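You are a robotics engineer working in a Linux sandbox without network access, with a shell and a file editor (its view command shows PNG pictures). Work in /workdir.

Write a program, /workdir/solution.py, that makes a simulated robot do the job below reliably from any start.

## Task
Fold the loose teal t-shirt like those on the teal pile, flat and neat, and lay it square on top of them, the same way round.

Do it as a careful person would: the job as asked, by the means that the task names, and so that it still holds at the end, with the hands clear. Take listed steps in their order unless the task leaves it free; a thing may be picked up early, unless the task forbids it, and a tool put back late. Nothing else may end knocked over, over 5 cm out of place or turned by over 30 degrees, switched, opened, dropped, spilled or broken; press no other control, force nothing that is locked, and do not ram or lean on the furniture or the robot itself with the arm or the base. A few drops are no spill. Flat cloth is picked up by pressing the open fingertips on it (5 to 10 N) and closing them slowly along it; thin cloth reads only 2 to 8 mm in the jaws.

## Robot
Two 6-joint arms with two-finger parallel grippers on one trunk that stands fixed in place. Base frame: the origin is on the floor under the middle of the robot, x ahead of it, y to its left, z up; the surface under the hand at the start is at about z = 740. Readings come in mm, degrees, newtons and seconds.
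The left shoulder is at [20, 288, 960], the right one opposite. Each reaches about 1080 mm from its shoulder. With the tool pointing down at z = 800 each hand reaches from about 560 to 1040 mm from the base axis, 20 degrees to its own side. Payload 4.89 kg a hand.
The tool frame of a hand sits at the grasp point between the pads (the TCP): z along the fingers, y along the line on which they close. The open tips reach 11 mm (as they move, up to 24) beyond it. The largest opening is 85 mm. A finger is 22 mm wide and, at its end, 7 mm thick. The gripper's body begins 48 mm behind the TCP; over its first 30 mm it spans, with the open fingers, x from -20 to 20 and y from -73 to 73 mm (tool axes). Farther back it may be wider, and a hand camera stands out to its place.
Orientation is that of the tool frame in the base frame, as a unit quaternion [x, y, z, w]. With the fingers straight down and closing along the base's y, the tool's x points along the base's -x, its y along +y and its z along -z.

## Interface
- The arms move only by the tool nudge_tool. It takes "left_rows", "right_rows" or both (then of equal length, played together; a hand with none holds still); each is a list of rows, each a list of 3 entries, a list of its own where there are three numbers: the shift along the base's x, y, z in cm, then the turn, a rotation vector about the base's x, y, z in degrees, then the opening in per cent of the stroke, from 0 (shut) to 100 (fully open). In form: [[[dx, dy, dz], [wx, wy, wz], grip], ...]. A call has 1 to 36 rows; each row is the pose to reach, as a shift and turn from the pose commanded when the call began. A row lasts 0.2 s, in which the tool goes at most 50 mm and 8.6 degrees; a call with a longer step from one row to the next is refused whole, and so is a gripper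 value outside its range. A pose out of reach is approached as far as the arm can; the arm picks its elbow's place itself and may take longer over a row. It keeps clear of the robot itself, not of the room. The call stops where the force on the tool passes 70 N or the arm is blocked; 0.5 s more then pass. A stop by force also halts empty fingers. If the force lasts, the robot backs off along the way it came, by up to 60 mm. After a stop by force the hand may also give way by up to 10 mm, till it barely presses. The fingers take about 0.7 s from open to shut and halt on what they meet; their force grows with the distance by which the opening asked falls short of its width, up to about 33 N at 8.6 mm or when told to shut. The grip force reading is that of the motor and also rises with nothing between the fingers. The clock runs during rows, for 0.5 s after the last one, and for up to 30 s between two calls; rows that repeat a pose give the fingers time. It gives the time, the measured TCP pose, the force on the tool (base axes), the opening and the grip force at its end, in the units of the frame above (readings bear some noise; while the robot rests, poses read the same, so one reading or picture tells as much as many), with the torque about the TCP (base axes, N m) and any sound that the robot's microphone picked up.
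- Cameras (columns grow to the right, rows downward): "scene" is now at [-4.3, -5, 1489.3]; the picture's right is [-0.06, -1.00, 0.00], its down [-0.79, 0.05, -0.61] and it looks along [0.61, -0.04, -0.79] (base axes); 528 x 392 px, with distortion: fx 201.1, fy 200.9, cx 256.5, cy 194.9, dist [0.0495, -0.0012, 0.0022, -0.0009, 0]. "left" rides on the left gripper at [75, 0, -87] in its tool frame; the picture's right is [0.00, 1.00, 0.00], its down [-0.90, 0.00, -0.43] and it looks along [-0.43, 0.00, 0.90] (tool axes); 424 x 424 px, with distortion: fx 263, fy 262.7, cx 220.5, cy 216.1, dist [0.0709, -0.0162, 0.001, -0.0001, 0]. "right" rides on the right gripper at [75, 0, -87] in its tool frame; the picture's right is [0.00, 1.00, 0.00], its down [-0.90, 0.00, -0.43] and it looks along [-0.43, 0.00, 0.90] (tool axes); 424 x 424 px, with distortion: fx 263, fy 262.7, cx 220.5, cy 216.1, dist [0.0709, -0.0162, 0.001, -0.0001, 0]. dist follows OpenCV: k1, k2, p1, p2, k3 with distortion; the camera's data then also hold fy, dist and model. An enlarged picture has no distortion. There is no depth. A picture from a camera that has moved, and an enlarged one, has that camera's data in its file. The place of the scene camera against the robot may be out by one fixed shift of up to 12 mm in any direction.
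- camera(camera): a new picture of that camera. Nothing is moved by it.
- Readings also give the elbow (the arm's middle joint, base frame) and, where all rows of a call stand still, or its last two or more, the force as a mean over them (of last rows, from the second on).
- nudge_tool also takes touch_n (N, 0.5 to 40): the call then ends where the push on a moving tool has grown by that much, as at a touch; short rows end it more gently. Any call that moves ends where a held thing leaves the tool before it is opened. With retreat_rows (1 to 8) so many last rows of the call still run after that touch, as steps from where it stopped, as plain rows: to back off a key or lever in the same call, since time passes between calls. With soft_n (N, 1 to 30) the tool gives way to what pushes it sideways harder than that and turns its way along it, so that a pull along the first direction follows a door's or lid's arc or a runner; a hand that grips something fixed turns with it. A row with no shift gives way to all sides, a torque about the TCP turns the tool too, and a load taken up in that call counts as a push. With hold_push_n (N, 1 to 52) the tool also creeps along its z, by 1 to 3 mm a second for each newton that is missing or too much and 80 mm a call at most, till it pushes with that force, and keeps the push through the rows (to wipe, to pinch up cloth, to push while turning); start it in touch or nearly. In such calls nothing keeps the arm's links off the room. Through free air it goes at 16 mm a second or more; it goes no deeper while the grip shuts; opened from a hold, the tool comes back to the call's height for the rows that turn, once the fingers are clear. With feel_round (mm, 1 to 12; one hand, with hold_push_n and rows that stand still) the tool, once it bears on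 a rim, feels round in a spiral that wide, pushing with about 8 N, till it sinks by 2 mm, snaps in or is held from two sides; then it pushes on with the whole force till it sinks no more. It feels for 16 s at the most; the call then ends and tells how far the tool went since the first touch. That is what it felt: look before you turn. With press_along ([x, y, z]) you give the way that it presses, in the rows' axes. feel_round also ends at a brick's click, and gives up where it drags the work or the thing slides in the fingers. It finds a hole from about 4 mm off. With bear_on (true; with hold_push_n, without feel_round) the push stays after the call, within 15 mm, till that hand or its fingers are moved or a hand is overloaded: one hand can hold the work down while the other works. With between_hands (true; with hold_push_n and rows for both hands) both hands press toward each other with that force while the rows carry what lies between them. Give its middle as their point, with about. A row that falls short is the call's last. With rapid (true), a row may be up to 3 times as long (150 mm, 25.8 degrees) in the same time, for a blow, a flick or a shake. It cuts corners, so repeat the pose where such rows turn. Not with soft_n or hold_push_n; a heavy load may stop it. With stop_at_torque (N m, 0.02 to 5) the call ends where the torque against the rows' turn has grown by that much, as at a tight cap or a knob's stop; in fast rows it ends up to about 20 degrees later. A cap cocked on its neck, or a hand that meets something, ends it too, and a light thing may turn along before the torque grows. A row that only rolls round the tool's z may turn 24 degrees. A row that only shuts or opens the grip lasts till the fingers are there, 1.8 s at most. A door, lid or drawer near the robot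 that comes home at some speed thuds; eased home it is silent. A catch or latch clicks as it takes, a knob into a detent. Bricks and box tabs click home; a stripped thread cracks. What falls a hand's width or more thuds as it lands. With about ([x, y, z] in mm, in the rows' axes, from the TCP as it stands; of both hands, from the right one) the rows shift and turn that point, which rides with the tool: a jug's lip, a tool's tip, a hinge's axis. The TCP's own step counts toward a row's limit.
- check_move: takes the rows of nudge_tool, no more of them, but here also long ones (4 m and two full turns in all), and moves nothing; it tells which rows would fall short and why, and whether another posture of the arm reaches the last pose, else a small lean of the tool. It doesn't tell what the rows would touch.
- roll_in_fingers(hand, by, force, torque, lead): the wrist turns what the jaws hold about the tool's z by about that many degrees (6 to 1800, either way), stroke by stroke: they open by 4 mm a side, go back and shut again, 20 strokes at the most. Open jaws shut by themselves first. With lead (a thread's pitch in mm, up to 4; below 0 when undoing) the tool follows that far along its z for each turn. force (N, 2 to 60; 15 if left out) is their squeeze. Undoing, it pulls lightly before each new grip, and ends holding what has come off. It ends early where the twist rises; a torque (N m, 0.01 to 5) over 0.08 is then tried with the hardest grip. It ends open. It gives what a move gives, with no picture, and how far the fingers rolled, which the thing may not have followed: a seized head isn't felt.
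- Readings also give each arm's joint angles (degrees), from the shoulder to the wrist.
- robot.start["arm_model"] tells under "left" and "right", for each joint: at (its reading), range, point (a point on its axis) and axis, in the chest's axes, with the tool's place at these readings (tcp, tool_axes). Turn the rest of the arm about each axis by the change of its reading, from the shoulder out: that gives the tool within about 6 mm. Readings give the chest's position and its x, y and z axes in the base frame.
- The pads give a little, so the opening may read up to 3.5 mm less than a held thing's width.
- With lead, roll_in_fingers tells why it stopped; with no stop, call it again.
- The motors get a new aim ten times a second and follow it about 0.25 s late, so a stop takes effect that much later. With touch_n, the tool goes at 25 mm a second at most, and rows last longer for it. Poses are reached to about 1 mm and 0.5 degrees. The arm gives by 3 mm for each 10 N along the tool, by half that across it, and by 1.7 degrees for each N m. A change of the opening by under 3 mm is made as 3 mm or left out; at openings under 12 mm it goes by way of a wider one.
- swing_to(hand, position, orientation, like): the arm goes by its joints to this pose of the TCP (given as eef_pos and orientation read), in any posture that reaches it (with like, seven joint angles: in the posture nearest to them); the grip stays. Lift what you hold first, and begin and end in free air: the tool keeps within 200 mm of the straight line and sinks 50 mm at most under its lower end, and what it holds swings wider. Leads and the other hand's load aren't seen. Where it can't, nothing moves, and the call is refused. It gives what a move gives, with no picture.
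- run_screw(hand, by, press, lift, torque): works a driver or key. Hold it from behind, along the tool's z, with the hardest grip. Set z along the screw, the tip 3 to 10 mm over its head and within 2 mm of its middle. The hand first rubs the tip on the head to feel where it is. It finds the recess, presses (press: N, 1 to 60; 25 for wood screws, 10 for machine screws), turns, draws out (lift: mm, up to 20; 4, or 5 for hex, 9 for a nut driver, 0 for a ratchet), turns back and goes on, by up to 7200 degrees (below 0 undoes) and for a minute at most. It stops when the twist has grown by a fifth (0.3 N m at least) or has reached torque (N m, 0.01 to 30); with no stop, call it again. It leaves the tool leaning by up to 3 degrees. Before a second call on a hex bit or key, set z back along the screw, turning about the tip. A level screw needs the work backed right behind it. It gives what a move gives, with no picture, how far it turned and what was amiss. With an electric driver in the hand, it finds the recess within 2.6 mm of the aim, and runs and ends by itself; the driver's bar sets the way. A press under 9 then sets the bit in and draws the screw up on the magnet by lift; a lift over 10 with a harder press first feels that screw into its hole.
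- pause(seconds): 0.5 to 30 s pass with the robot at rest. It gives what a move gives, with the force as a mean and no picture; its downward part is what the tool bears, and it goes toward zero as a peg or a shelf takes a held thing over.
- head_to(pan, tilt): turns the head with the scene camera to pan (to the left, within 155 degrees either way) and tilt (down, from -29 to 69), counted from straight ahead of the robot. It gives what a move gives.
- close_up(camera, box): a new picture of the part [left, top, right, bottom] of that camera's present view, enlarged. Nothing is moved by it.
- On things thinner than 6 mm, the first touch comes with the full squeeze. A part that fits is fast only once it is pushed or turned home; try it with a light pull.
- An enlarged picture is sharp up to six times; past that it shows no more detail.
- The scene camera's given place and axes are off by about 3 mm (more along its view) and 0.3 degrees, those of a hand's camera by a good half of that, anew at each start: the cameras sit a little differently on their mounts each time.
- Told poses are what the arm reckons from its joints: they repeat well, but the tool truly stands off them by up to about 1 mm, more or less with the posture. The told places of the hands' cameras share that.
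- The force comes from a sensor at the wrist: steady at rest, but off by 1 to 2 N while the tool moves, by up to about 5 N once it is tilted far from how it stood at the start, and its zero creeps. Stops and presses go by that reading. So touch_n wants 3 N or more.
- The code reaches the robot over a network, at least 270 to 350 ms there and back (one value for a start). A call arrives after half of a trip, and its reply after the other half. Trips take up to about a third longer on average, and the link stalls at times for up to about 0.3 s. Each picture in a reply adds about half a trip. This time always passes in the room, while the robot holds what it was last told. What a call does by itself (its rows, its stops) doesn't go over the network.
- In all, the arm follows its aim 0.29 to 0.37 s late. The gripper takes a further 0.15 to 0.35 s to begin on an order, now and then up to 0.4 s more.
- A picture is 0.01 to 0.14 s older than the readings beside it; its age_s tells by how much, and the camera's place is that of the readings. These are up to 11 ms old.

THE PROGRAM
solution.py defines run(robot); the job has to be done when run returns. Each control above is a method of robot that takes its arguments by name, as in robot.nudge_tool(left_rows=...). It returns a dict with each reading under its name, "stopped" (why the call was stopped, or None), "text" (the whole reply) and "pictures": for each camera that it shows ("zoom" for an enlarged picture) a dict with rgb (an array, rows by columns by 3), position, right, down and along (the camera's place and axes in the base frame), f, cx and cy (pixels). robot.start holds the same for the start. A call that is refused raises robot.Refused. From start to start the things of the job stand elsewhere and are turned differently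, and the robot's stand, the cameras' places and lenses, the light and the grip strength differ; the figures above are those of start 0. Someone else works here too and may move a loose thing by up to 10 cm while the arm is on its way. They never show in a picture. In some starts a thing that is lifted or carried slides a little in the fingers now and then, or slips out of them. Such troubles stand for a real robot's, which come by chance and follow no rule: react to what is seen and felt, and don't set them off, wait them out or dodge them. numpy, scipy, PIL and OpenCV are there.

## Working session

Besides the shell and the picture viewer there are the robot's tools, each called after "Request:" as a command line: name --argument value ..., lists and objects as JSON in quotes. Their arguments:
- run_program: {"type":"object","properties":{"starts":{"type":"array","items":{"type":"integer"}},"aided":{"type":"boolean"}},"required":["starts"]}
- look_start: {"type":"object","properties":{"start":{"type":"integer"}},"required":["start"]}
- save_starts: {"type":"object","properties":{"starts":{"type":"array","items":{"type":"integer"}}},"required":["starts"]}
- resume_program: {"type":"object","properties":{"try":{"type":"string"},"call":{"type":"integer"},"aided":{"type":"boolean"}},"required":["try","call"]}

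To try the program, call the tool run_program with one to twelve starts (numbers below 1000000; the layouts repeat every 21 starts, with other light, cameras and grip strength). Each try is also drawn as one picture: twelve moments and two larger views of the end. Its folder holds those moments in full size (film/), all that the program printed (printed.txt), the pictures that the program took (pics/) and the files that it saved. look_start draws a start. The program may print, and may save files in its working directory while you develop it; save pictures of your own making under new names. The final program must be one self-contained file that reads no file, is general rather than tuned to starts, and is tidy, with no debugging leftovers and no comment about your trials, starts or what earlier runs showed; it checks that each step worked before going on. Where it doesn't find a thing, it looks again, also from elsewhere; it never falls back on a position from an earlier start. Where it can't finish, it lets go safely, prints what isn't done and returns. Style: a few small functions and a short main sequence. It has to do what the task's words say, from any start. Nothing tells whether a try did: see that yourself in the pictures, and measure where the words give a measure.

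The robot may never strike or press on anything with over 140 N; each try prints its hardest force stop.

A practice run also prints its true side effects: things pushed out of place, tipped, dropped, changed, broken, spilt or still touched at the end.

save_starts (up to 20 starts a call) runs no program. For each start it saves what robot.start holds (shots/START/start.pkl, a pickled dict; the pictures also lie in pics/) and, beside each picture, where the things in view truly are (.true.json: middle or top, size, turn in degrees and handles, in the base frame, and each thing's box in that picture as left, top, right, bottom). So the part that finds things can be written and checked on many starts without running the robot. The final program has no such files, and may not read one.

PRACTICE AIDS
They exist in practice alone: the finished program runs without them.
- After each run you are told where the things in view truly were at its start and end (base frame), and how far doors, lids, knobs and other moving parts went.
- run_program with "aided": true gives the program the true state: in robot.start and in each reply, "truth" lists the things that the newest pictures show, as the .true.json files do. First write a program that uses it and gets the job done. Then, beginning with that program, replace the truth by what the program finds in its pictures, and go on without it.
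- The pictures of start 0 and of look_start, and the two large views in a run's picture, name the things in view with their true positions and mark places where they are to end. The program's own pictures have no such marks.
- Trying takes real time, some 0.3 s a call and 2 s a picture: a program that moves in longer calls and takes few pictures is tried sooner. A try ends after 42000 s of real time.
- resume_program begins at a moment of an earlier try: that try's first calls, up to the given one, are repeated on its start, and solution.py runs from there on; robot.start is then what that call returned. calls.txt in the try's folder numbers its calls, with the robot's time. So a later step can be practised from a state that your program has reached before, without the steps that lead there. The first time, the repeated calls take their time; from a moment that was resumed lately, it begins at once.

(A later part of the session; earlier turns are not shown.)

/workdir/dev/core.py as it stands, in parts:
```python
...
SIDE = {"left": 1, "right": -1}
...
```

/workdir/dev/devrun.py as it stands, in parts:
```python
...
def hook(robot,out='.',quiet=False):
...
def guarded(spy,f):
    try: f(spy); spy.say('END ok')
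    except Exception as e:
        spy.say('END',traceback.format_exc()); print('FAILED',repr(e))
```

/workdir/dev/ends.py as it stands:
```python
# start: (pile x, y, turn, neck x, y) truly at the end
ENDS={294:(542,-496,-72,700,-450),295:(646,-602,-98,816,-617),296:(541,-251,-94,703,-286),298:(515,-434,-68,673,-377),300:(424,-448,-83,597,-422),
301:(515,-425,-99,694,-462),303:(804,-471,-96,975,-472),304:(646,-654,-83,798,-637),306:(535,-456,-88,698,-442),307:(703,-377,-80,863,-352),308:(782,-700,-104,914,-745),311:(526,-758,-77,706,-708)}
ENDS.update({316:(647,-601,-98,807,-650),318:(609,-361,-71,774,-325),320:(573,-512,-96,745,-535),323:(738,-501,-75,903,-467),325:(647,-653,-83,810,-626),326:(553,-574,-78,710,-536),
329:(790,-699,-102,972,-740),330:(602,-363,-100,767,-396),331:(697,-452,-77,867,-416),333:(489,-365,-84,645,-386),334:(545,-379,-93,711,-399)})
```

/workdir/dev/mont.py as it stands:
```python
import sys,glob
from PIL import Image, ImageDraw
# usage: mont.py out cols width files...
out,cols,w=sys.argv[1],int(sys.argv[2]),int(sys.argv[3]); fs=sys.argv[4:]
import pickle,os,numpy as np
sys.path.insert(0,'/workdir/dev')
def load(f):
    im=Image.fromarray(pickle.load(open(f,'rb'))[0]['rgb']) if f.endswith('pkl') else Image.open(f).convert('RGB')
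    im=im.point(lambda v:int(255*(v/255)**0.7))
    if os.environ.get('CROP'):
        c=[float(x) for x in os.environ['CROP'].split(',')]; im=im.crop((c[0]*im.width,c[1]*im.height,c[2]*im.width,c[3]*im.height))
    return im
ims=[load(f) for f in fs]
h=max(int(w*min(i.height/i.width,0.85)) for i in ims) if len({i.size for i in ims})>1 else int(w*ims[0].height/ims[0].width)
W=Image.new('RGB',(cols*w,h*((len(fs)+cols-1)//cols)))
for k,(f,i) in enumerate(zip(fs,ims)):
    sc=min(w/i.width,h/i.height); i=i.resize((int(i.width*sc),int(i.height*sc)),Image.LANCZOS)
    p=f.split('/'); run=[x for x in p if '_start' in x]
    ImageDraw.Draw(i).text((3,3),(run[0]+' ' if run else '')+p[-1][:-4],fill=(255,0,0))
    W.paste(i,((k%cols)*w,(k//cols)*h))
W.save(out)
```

```bash
cd /workdir/dev
cat >> ends.py <<'E'
ENDS.update({336:(542,-496,-72,699,-435),337:(645,-604,-98,815,-634),338:(541,-251,-94,709,-280),340:(515,-434,-68,676,-386),341:(571,-512,-95,737,-524),343:(520,-423,-100,685,-463),
345:(808,-471,-95,969,-484),348:(535,-456,-88,693,-459),349:(700,-380,-80,857,-361),353:(525,-757,-77,679,-734),356:(582,-285,-85,764,-262)})
E
python end.py 026; ls ../runs/026_start348 ../runs/026_start348/pics | head -30; head -5 ../runs/026_start348/calls.txt
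```

```text
336 along -191  182 across -143  154 size 374 x 297 neck [168.   9.] print [([13.0, 3.0], 2.9)] camera [-143.   45.]
337 along -180  191 across -150  134 size 371 x 284 neck [173.  -6.] print [([15.0, -8.0], 2.9)] camera [-146.  -23.]
338 along -184  189 across -149  149 size 373 x 298 neck [170. -17.] print [([10.0, -6.0], -3.6)] camera [-147.  -12.]
340 along -194  184 across -155  139 size 379 x 294 neck [167. -16.] print [([6.0, -7.0], 0.3)] camera [-139.   52.]
341 along -186  184 across -145  138 size 370 x 283 neck [166.   3.] print [([3.0, -6.0], 8.1)] camera [-144.  -17.]
343 along -181  189 across -140  161 size 370 x 302 neck [169. -11.] print [([12.0, -1.0], -0.5)] camera [-146.  -24.]
345 along -181  182 across -148  144 size 363 x 292 neck [162.   1.] print [([7.0, -6.0], 4.2)] camera [-146.  -18.]
348 along -189  175 across -138  155 size 364 x 293 neck [158.  -9.] print [([9.0, -4.0], 2.2)] camera [-149.    4.]
349 along -188  174 across -145  136 size 362 x 282 neck [158.  -9.] print [([3.0, -9.0], 1.8)] camera [-144.   21.]
353 along -189  166 across -142  135 size 355 x 277 neck [155. -12.] print [([12.0, -14.0], -0.9)] camera [-139.   29.]
356 along -181  198 across -140  164 size 379 x 304 neck [183.   7.] print [([22.0, 3.0], 4.0)] camera [-146.   11.]
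../runs/026_start348:
calls.txt
film
film.png
pics
printed.txt
solution.py

../runs/026_start348/pics:
000_left.json
000_left.png
000_right.json
000_right.png
000_scene.json
000_scene.png
002_left.json
002_left.png
003_right.json
003_right.png
007_left.json
007_left.png
013_scene.json
013_scene.png
014_right.json
014_right.png
016_right.json
016_right.png
023_scene.json
023_scene.png
028_right.json
1 2.1 s nudge_tool
2 2.5 s camera
3 3.1 s camera
4 4.9 s head_to
5 7.8 s nudge_tool
```

View /tmp/a.png

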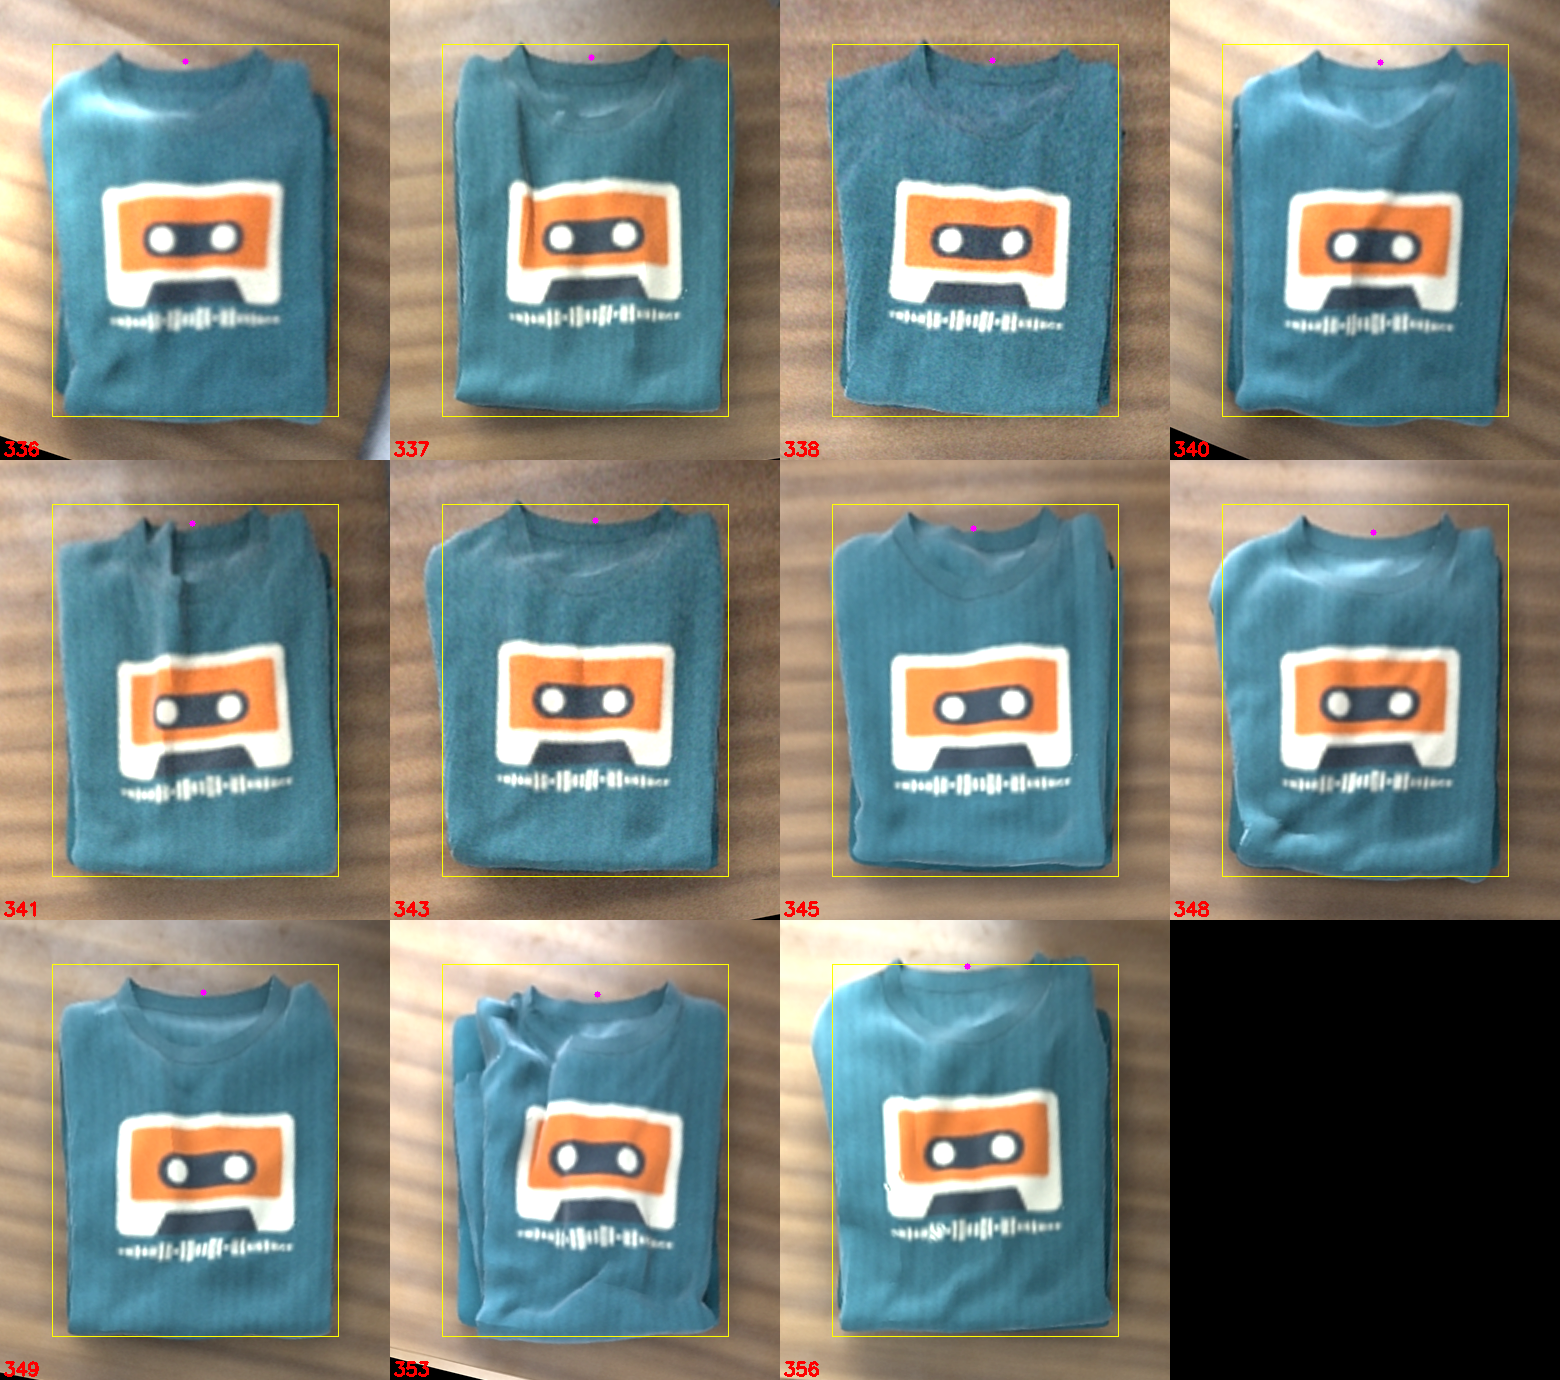

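```bash
cd /workdir/runs && for s in 348 350 353; do echo == $s; cat 026_start$s/printed.txt; ls 026_start$s/pics | grep png | tr '\n' ' ' | sed 's/.png//g'; echo; done; sed -n 1,100p 026_start350/calls.txt | awk '{printf "%s:%s:%s ",$1,$2,substr($4,1,1)}'; cat 026_start350/pics/002_left.json
```

```text
== 348
Trouble: the shirt has a pleat
Trouble: the shirt would not lie flat
Trouble: the shirt did not open out
Trouble: the shirt did not open out
000_left 000_right 000_scene 002_left 003_right 007_left 013_scene 014_right 016_right 023_scene 028_right 039_left 049_left 050_right 059_left 060_right 069_right 071_left 078_right 084_right 089_left 091_right 099_scene 100_left 102_left 110_scene 111_right 113_right 119_scene 125_scene 126_left 128_left 134_scene 139_scene 140_right 142_right 147_scene 151_right 159_left 168_left 169_right 174_left 175_right 178_left 183_scene 184_right 186_right 191_scene 196_scene 197_left 199_left 206_scene 207_right 209_right 217_scene 218_left 220_left 225_scene 231_left 232_right 235_left 240_scene 241_right 243_right 248_scene 253_scene 254_left 256_left 261_scene 266_scene 267_right 269_right 274_scene 279_scene 280_left 282_left 287_scene 293_left 294_right 297_left 302_scene 303_right 305_right 310_scene 315_scene 316_left 318_left 323_scene 328_scene 329_right 331_right 336_scene 340_right 347_left 355_left 356_right 362_left 363_right 370_right 372_left 377_right 383_right 
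== 350
Trouble: a move was cut short (out of reach)
Trouble: the shirt sticks out over the pile
Trouble: the shirt did not open out
Trouble: the pile is out of both hands' reach
Not done: the shirt does not lie neatly folded on the pile.
000_left 000_right 000_scene 002_left 003_right 007_left 013_scene 014_right 016_right 023_scene 028_right 040_left 050_left 051_right 060_left 061_right 070_right 077_right 092_right 098_right 100_left 101_right 105_left 110_scene 111_right 113_scene 114_right 116_right 124_scene 125_left 127_left 133_scene 137_right 146_left 154_left 155_right 162_left 163_right 170_right 176_right 181_right 184_left 188_right 193_right 202_right 207_right 209_left 210_right 218_scene 219_left 221_left 228_scene 229_right 231_right 236_scene 241_scene 242_left 244_left 249_scene 254_scene 255_right 257_right 262_scene 267_scene 268_left 270_left 275_scene 281_left 282_right 285_left 290_scene 291_right 293_right 298_scene 302_left 309_right 317_left 318_right 324_left 325_right 332_right 
== 353
Trouble: the shirt has a pleat
Trouble: the shirt would not lie flat
Trouble: the shirt has a pleat
Not done: the shirt does not lie neatly folded on the pile.
000_left 000_right 000_scene 002_left 003_right 007_left 013_scene 014_right 016_right 023_scene 030_scene 031_left 033_left 040_scene 047_scene 048_right 050_right 057_scene 064_scene 065_left 067_left 074_scene 079_right 089_left 098_left 099_right 106_left 107_right 115_right 121_right 124_left 129_right 135_right 144_right 146_left 147_right 155_scene 156_left 158_left 166_scene 167_right 169_right 174_scene 178_right 186_left 194_left 195_right 200_left 201_right 205_right 209_scene 210_left 212_left 217_scene 222_scene 223_right 225_right 230_scene 235_scene 236_left 238_left 243_scene 248_scene 249_right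 251_right 256_scene 257_right 259_right 264_scene 265_right 267_right 272_scene 273_right 275_right 280_scene 284_right 292_left 294_scene 295_left 297_left 302_scene 307_scene 308_right 310_right 315_scene 319_right 326_left 334_left 335_right 341_left 342_right 349_right 354_right 356_left 361_right 366_right 375_right 380_right 
1:2.7:n 2:3.1:c 3:3.6:c 4:5.5:h 5:8.2:n 6:8.6:c 7:11.4:n 8:13.5:n 9:20.8:n 10:21.2:c 11:21.7:c 12:23.4:n 13:23.7:c 14:25.9:n 15:29.8:n 16:33.8:n 17:36.5:n 18:36.8:c 19:41.7:n 20:43.8:n 21:48.4:n 22:48.7:c 23:52.9:n 24:59.0:n 25:64.1:n 26:69.8:n 27:71.5:n 28:76.1:n 29:76.4:c 30:80.5:n 31:83.7:n 32:88.2:n 33:93.1:n 34:94.8:n 35:99.4:n 36:99.7:c 37:100.2:c 38:105.5:n 39:111.6:n 40:116.3:n 41:118.0:n 42:122.4:n 43:122.7:c 44:123.2:c 45:127.8:n 46:131.0:n 47:138.7:n 48:140.8:n 49:147.0:n 50:147.3:c 51:153.9:n 52:156.6:n 53:161.1:n 54:165.9:n 55:166.2:c 56:170.4:n 57:173.3:n 58:177.2:n 59:181.3:n 60:182.5:n 61:183.8:n 62:185.7:n 63:189.0:n 64:191.9:n 65:195.9:n 66:199.4:n 67:199.7:c 68:203.7:n 69:206.6:n 70:211.2:n 71:215.3:n 72:215.7:c 73:220.0:n 74:220.4:c 75:220.9:c 76:222.5:h 77:226.2:n 78:226.6:c 79:229.3:n 80:235.5:n 81:242.8:n 82:243.1:c 83:243.7:c 84:247.2:n 85:247.6:c 86:248.1:c 87:250.1:n 88:250.5:c 89:252.6:n 90:256.1:n 91:261.5:n 92:263.6:n 93:267.6:n 94:272.7:n 95:273.0:c 96:273.6:c 97:275.1:n 98:275.5:c 99:277.6:n 100:283.6:n {"position": [476.1, -3.4, 1293.6], "right": [0.033, 0.9705, -0.2388], "down": [0.7652, 0.1292, 0.6307], "along": [0.643, -0.2036, -0.7384], "f": 263.0, "cx": 220.5, "cy": 216.1, "fy": 262.7, "dist": [0.0709, -0.0162, 0.001, -0.0001, 0], "model": "radial", "age_s": 0.102}
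```

View /workdir/runs/026_start350/film.png

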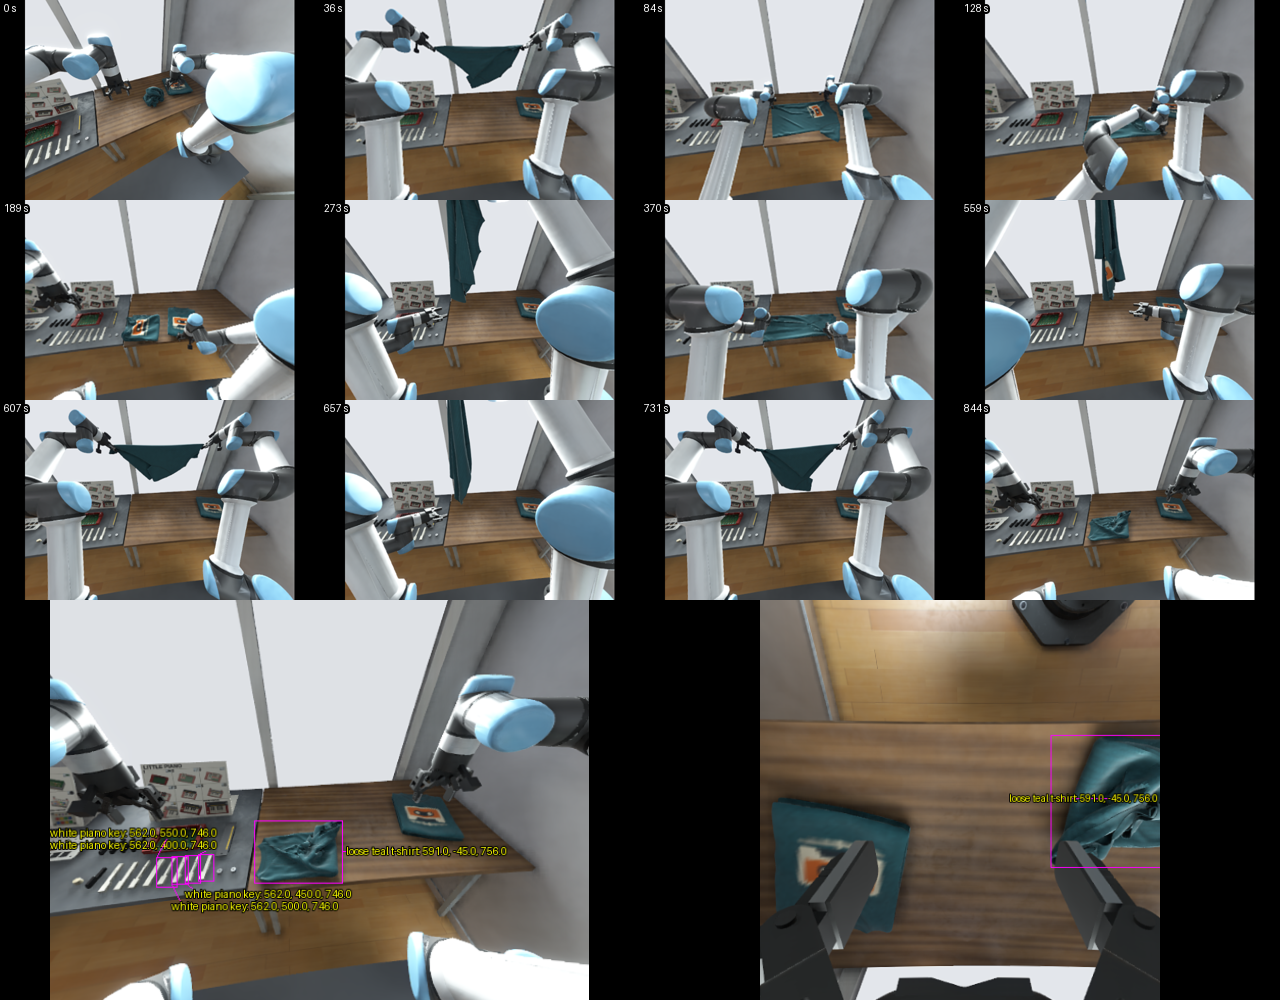

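```bash
cd /workdir/runs && python ../dev/mont.py /tmp/a.png 5 400 026_start348/pics/{059_left,060_right,071_left,078_right,168_left}.png 026_start353/pics/{106_left,107_right,124_left,135_right,194_left}.png 026_start353/pics/{195_right,341_left,342_right,356_left,366_right}.png 026_start350/pics/{162_left,163_right,184_left,193_right,077_right}.png
```

```text
(no output)
```

View /tmp/a.png

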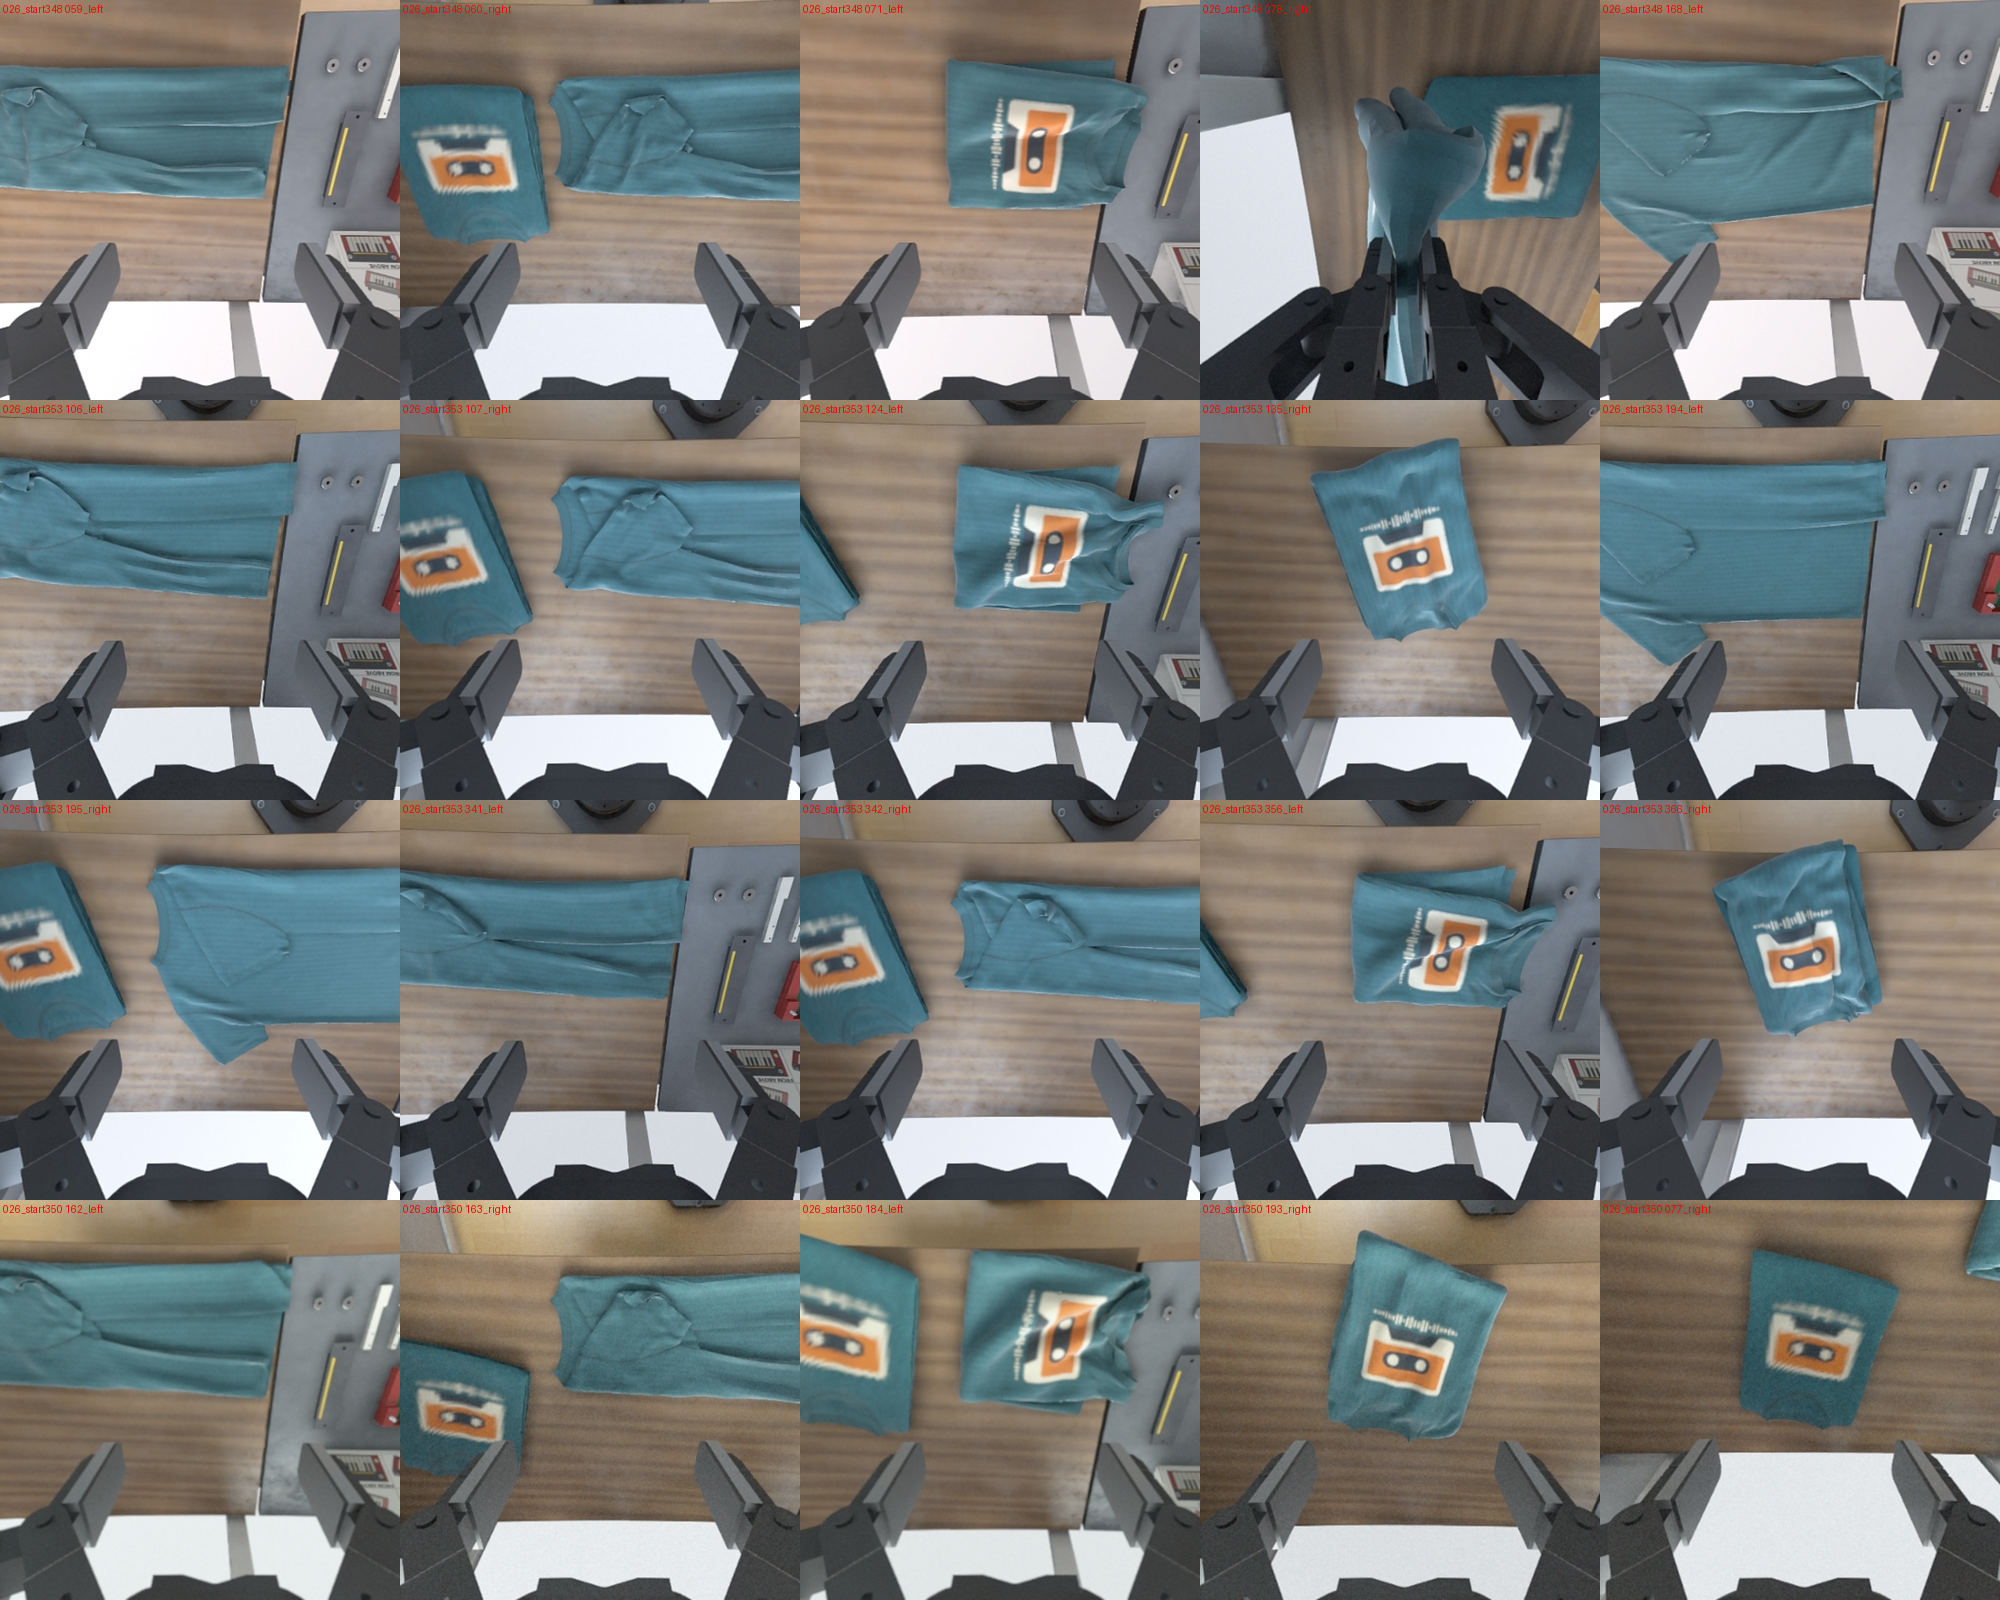

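```bash
cd /workdir/dev && cat > kreplay.py <<'E'
"""kreplay.py DIRS: kinematic replay of a pure run from its pictures -> log.txt, s*.pkl"""
import sys,glob,json,pickle,os,inspect,numpy as np,cv2,core,devrun
from core import *
def load(f):
    p=json.load(open(f[:-3]+'json')); p['rgb']=cv2.imread(f)[...,::-1].copy(); return p
def hand_of(p):
    A=np.array([p['right'],p['down'],p['along']]); B=np.array([[0,1,0],[-.902,0,-.432],[-.432,0,.902]])
    R=Rotation.from_matrix(A.T@B); return np.array(p['position'])-R.apply([75,0,-87]),R
class K:
    class Refused(Exception): pass
    def __init__(m,d):
        fs=sorted(glob.glob(d+'/pics/*.png')); m.q=[f for f in fs if '/000_' not in f]
        pics={f.split('_')[-1][:-4]:load(f) for f in fs if '/000_' in f}; m.r={'clock':0,'stopped':None,'text':''}
        for h in SIDE:
            x,R=hand_of(pics[h]); m.r.update({h+'_eef_pos':list(x),h+'_orientation':list(R.as_quat()),h+'_gripper_width':85.,h+'_force':[]})
        m.start={**m.r,'pictures':pics}; m.calls=[l.split() for l in open(d+'/calls.txt')]; m.i=0; m.short=set(eval(os.environ.get('SHORT','[]')))
    def head_to(m,**k): m.i+=1; return dict(m.r)
    def nudge_tool(m,**k):
        for h in SIDE:
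            rows=k.get(h+'_rows')
            if not rows: continue
            P=np.array(rows[-1][0])*10*(.5 if k.get('touch_n')==3.5 else 1); R=Rotation.from_rotvec(rows[-1][1],degrees=True)
            m.r[h+'_eef_pos']=list(m.r[h+'_eef_pos']+P); m.r[h+'_orientation']=list((R*Rotation.from_quat(m.r[h+'_orientation'])).as_quat())
            m.r[h+'_gripper_width']=round(max(4.2,rows[-1][2]*.85),1)
        if m.i<len(m.calls) and m.calls[m.i][3]=='nudge_tool': m.r['clock']=float(m.calls[m.i][1]); m.i+=1; m.r['text']=''
        else: m.r['text']='EXTRA CALL'
        return dict(m.r)
    def camera(m,camera):
        skipped=0
        while m.calls[m.i][3]!='camera': m.i+=1; skipped+=1
        m.r['clock']=float(m.calls[m.i][1]); m.i+=1
        f=m.q.pop(0); p=load(f); off=0 if camera=='scene' else np.linalg.norm(hand_of(p)[0]-m.r[camera+'_eef_pos'])
        m.say('    pic',os.path.basename(f),'call',m.i,*(['SKIPPED',skipped] if skipped else []),*(['OFF',round(off)] if off>12 else []))
        if camera not in f: raise SystemError('other camera '+f)
        return {'pictures':{camera:p}}
if __name__=='__main__':
  for d in sys.argv[1:]:
    m=K(d); spy=devrun.hook(m,d); m.say=spy.say; tr=core.trace; core.trace=lambda *w,shoot=(),tr=tr,**k:tr(*w,**k)
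    devrun.guarded(spy,core.run); print(d,m.i,len(m.calls))
E
(python kreplay.py ../runs/026_start{336,337,338,340,341,343} > /tmp/k1 2>&1 & python kreplay.py ../runs/026_start{345,348,349,350,353,356} >/tmp/k2 2>&1; wait); cat /tmp/k1 /tmp/k2; grep -c "SKIPPED\|OFF\|EXTRA" ../runs/026_*/log.txt
```

```text
../runs/026_start336 61 61
../runs/026_start337 80 80
../runs/026_start338 60 60
../runs/026_start340 61 61
../runs/026_start341 71 71
../runs/026_start343 61 61
../runs/026_start345 81 81
Trouble: the shirt has a pleat
Trouble: the shirt would not lie flat
Trouble: the shirt did not open out
Trouble: the shirt did not open out
../runs/026_start348 345 345
../runs/026_start349 70 70
FAILED SystemError('other camera ../runs/026_start350/pics/100_left.png')
../runs/026_start350 74 292
Trouble: the shirt has a pleat
Trouble: the shirt would not lie flat
Trouble: the shirt did not open out
FAILED SystemError('other camera ../runs/026_start353/pics/257_right.png')
../runs/026_start353 221 339
../runs/026_start356 60 60
../runs/026_start336/log.txt:1
../runs/026_start337/log.txt:1
../runs/026_start338/log.txt:1
../runs/026_start340/log.txt:1
../runs/026_start341/log.txt:1
../runs/026_start343/log.txt:1
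../runs/026_start345/log.txt:2
../runs/026_start348/log.txt:2
../runs/026_start349/log.txt:1
../runs/026_start350/log.txt:4
../runs/026_start353/log.txt:8
../runs/026_start356/log.txt:1
```

```bash
cd /workdir/runs && grep "SKIPPED\|OFF\|EXTRA" 026_*/log.txt | cut -c1-120; echo; sed -n '/both sides Frame.* 0\.[0-9]*$/,$p' 026_start350/log.txt | cut -c1-170 | head -50; head -3 026_start350/log.txt | cut -c1-200
```

```text
026_start336/log.txt:[21 48s 1]     pic 028_right.png call 22 OFF 14
026_start337/log.txt:[21 48s 1]     pic 028_right.png call 22 OFF 20
026_start338/log.txt:[21 52s 1]     pic 028_right.png call 22 OFF 14
026_start340/log.txt:[21 46s 1]     pic 028_right.png call 22 OFF 15
026_start341/log.txt:[21 48s 1]     pic 028_right.png call 22 OFF 18
026_start343/log.txt:[21 47s 1]     pic 028_right.png call 22 OFF 16
026_start345/log.txt:[21 48s 1]     pic 028_right.png call 22 OFF 15
026_start345/log.txt:[74 223s 4]     pic 103_right.png call 76 SKIPPED 1
026_start348/log.txt:[122 334s 3]     pic 151_right.png call 123 OFF 20
026_start348/log.txt:[304 798s 8]     pic 340_right.png call 305 OFF 18
026_start349/log.txt:[21 47s 1]     pic 028_right.png call 22 OFF 14
026_start350/log.txt:[21 48s 1]     pic 028_right.png call 22 OFF 18
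026_start350/log.txt:[59 181s 4]     pic 092_right.png call 67 SKIPPED 7 OFF 212
026_start350/log.txt:[61 204s 4]     pic 098_right.png call 72 SKIPPED 3 OFF 470
026_start350/log.txt:[63 220s 4]     pic 100_left.png call 74 OFF 255
026_start353/log.txt:[60 155s 1]     pic 079_right.png call 61 OFF 21
026_start353/log.txt:[144 418s 4]     pic 178_right.png call 145 OFF 17
026_start353/log.txt:[221 616s 6]   . l[590, -60, 820, 0, 0, 0] w4.2 F[] r[590, -320, 820, 0, 0, 0] w4.2 F[] !! EXTRA CA
026_start353/log.txt:[222 616s 6]   . l[590, -60, 820, 0, 0, 0] w85.0 F[] r[590, -320, 820, 0, 0, 0] w85.0 F[] !! EXTRA 
026_start353/log.txt:[223 616s 6]   . l[590, -60, 895, 0, 0, 0] w85.0 F[] r[590, -320, 895, 0, 0, 0] w85.0 F[] !! EXTRA 
026_start353/log.txt:[224 616s 6]   . l[440, 400, 1150, 0, 0, 0] w85.0 F[] r[440, -400, 1150, 0, 0, 0] w85.0 F[] !! EXTR
026_start353/log.txt:[225 616s 6]   . l[491, -100, 1230, 9, -12, 0] w85.0 F[] r[590, -690, 1230, 0, 0, 0] w85.0 F[] !! E
026_start353/log.txt:[225 616s 6]     pic 257_right.png call 221 OFF 231
026_start356/log.txt:[21 52s 1]     pic 028_right.png call 22 OFF 13

[44 122s 1] both sides Frame([ 573. -490.],87.9) 0.00
[44 122s 1] strip [[-119.0, -123.0, -124.0, -126.0, -132.0, -133.0, -132.0], [121.0, 123.0, 121.0, 125.0, 131.0, 135.0, 139.0]]
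[44 122s 1] half Frame([589. -69.],267.9) 366.43 32.07
[45 128s 1]   . l[483, -428, 766, 3, -12, -82] w54.0 F[] r[668, -441, 766, -12, 6, -2] w54.0 F[] !! 
[46 131s 1]   . l[483, -428, 766, 3, -12, -82] w4.2 F[] r[668, -441, 766, -12, 6, -2] w4.2 F[] !! 
[47 139s 2]   . l[495, 200, 788, 21, -22, -82] w4.2 F[] r[688, 194, 788, 16, -24, -2] w4.2 F[] !! 
[47 139s 2] flap
[48 141s 2]   . l[495, 200, 788, 21, -22, -82] w28.0 F[] r[688, 194, 788, 16, -24, -2] w28.0 F[] !! 
[49 147s 2]   . l[440, 400, 1150, 0, 0, 0] w85.0 F[] r[694, -693, 1200, 3, -1, 0] w85.0 F[] !! 
[49 147s 2]     pic 070_right.png call 50
[50 147s 2] pile Frame([ 786. -702.],-13.6) Frame([ 785. -702.],-13.9) 0.85
[50 147s 3] push 1 330.00
[51 154s 3]   . l[440, 400, 1150, 0, 0, 0] w85.0 F[] r[740, -884, 801, 0, 0, -104] w85.0 F[] !! 
[52 157s 3]   . l[440, 400, 1150, 0, 0, 0] w85.0 F[] r[740, -884, 756, 0, 0, -104] w85.0 F[] !! 
[53 161s 3]   . l[440, 400, 1150, 0, 0, 0] w85.0 F[] r[828, -531, 756, 0, 0, -104] w85.0 F[] !! 
[54 166s 3]   . l[440, 400, 1150, 0, 0, 0] w85.0 F[] r[749, -384, 1200, 5, 0, 0] w85.0 F[] !! 
[54 166s 3]     pic 077_right.png call 55
[55 166s 3] pile Frame([ 860. -381.],-12.3) Frame([ 859. -382.],-11.9) 0.86
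[55 166s 3] push 0 -249.71
[56 170s 4]   . l[440, 400, 1150, 0, 0, 0] w85.0 F[] r[1088, -438, 805, 39, -10, -14] w85.0 F[] !! 
[57 173s 4]   . l[440, 400, 1150, 0, 0, 0] w85.0 F[] r[1088, -438, 760, 39, -10, -14] w85.0 F[] !! 
[58 177s 4]   . l[440, 400, 1150, 0, 0, 0] w85.0 F[] r[812, -370, 760, 39, -10, -14] w85.0 F[] !! 
[59 181s 4]   . l[440, 400, 1150, 0, 0, 0] w85.0 F[] r[547, -322, 1200, 1, 0, 0] w85.0 F[] !! 
[59 181s 4]     pic 092_right.png call 67 SKIPPED 7 OFF 212
[61 204s 4]   . l[440, 400, 1150, 0, 0, 0] w85.0 F[] r[487, -272, 1200, 1, 0, 0] w85.0 F[] !! 
[61 204s 4]     pic 098_right.png call 72 SKIPPED 3 OFF 470
[63 220s 4]   . l[440, 400, 1150, 0, 0, 0] w85.0 F[] r[607, -272, 1200, 1, 0, 0] w85.0 F[] !! 
[63 220s 4]     pic 100_left.png call 74 OFF 255
[63 220s 4] END Traceback (most recent call last):
  File "/workdir/dev/devrun.py", line 56, in guarded
    try: f(spy); spy.say('END ok')
         ~^^^^^
  File "/workdir/dev/core.py", line 1307, in run
    stacked = succeeds(fold_and_stack, rig)
  File "/workdir/dev/core.py", line 1296, in succeeds
    step(rig)
    ~~~~^^^^^
  File "/workdir/dev/core.py", line 1289, in fold_and_stack
    bring_pile_near(rig, fold)
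    ~~~~~~~~~~~~~~~^^^^^^^^^^^
  File "/workdir/dev/core.py", line 1158, in bring_pile_near
    slide_pile(rig, working_place(rig, fold), (1, 0))
    ~~~~~~~~~~^^^^^^^^^^^^^^^^^^^^^^^^^^^^^^^^^^^^^^^
  File "/workdir/dev/core.py", line 1104, in slide_pile
    look_at_pile(rig, path[4:] if beside else path[:1])
    ~~~~~~~~~~~~^^^^^^^^^^^^^^^^^^^^^^^^^^^^^^^^^^^^^^^
  File "/workdir/dev/core.py", line 1069, in look_at_pile
    seen, first = pile_in_sight(rig, rig.picture("right")), []
                                     ~~~~~~~~~~~^^^^^^^^^
  File "/workdir/dev/devrun.py", line 46, in picture
[0 0s 0] table (-13.755981, Table(near=430, far=1140, right=-985, left=215))
[1 3s 0]   . l[570, -22, 1230, 15, -14, 0] w85.0 F[] r[700, -633, 1230, 3, -1, 0] w85.0 F[] !! 
[1 3s 0]     pic 002_left.png call 2
```

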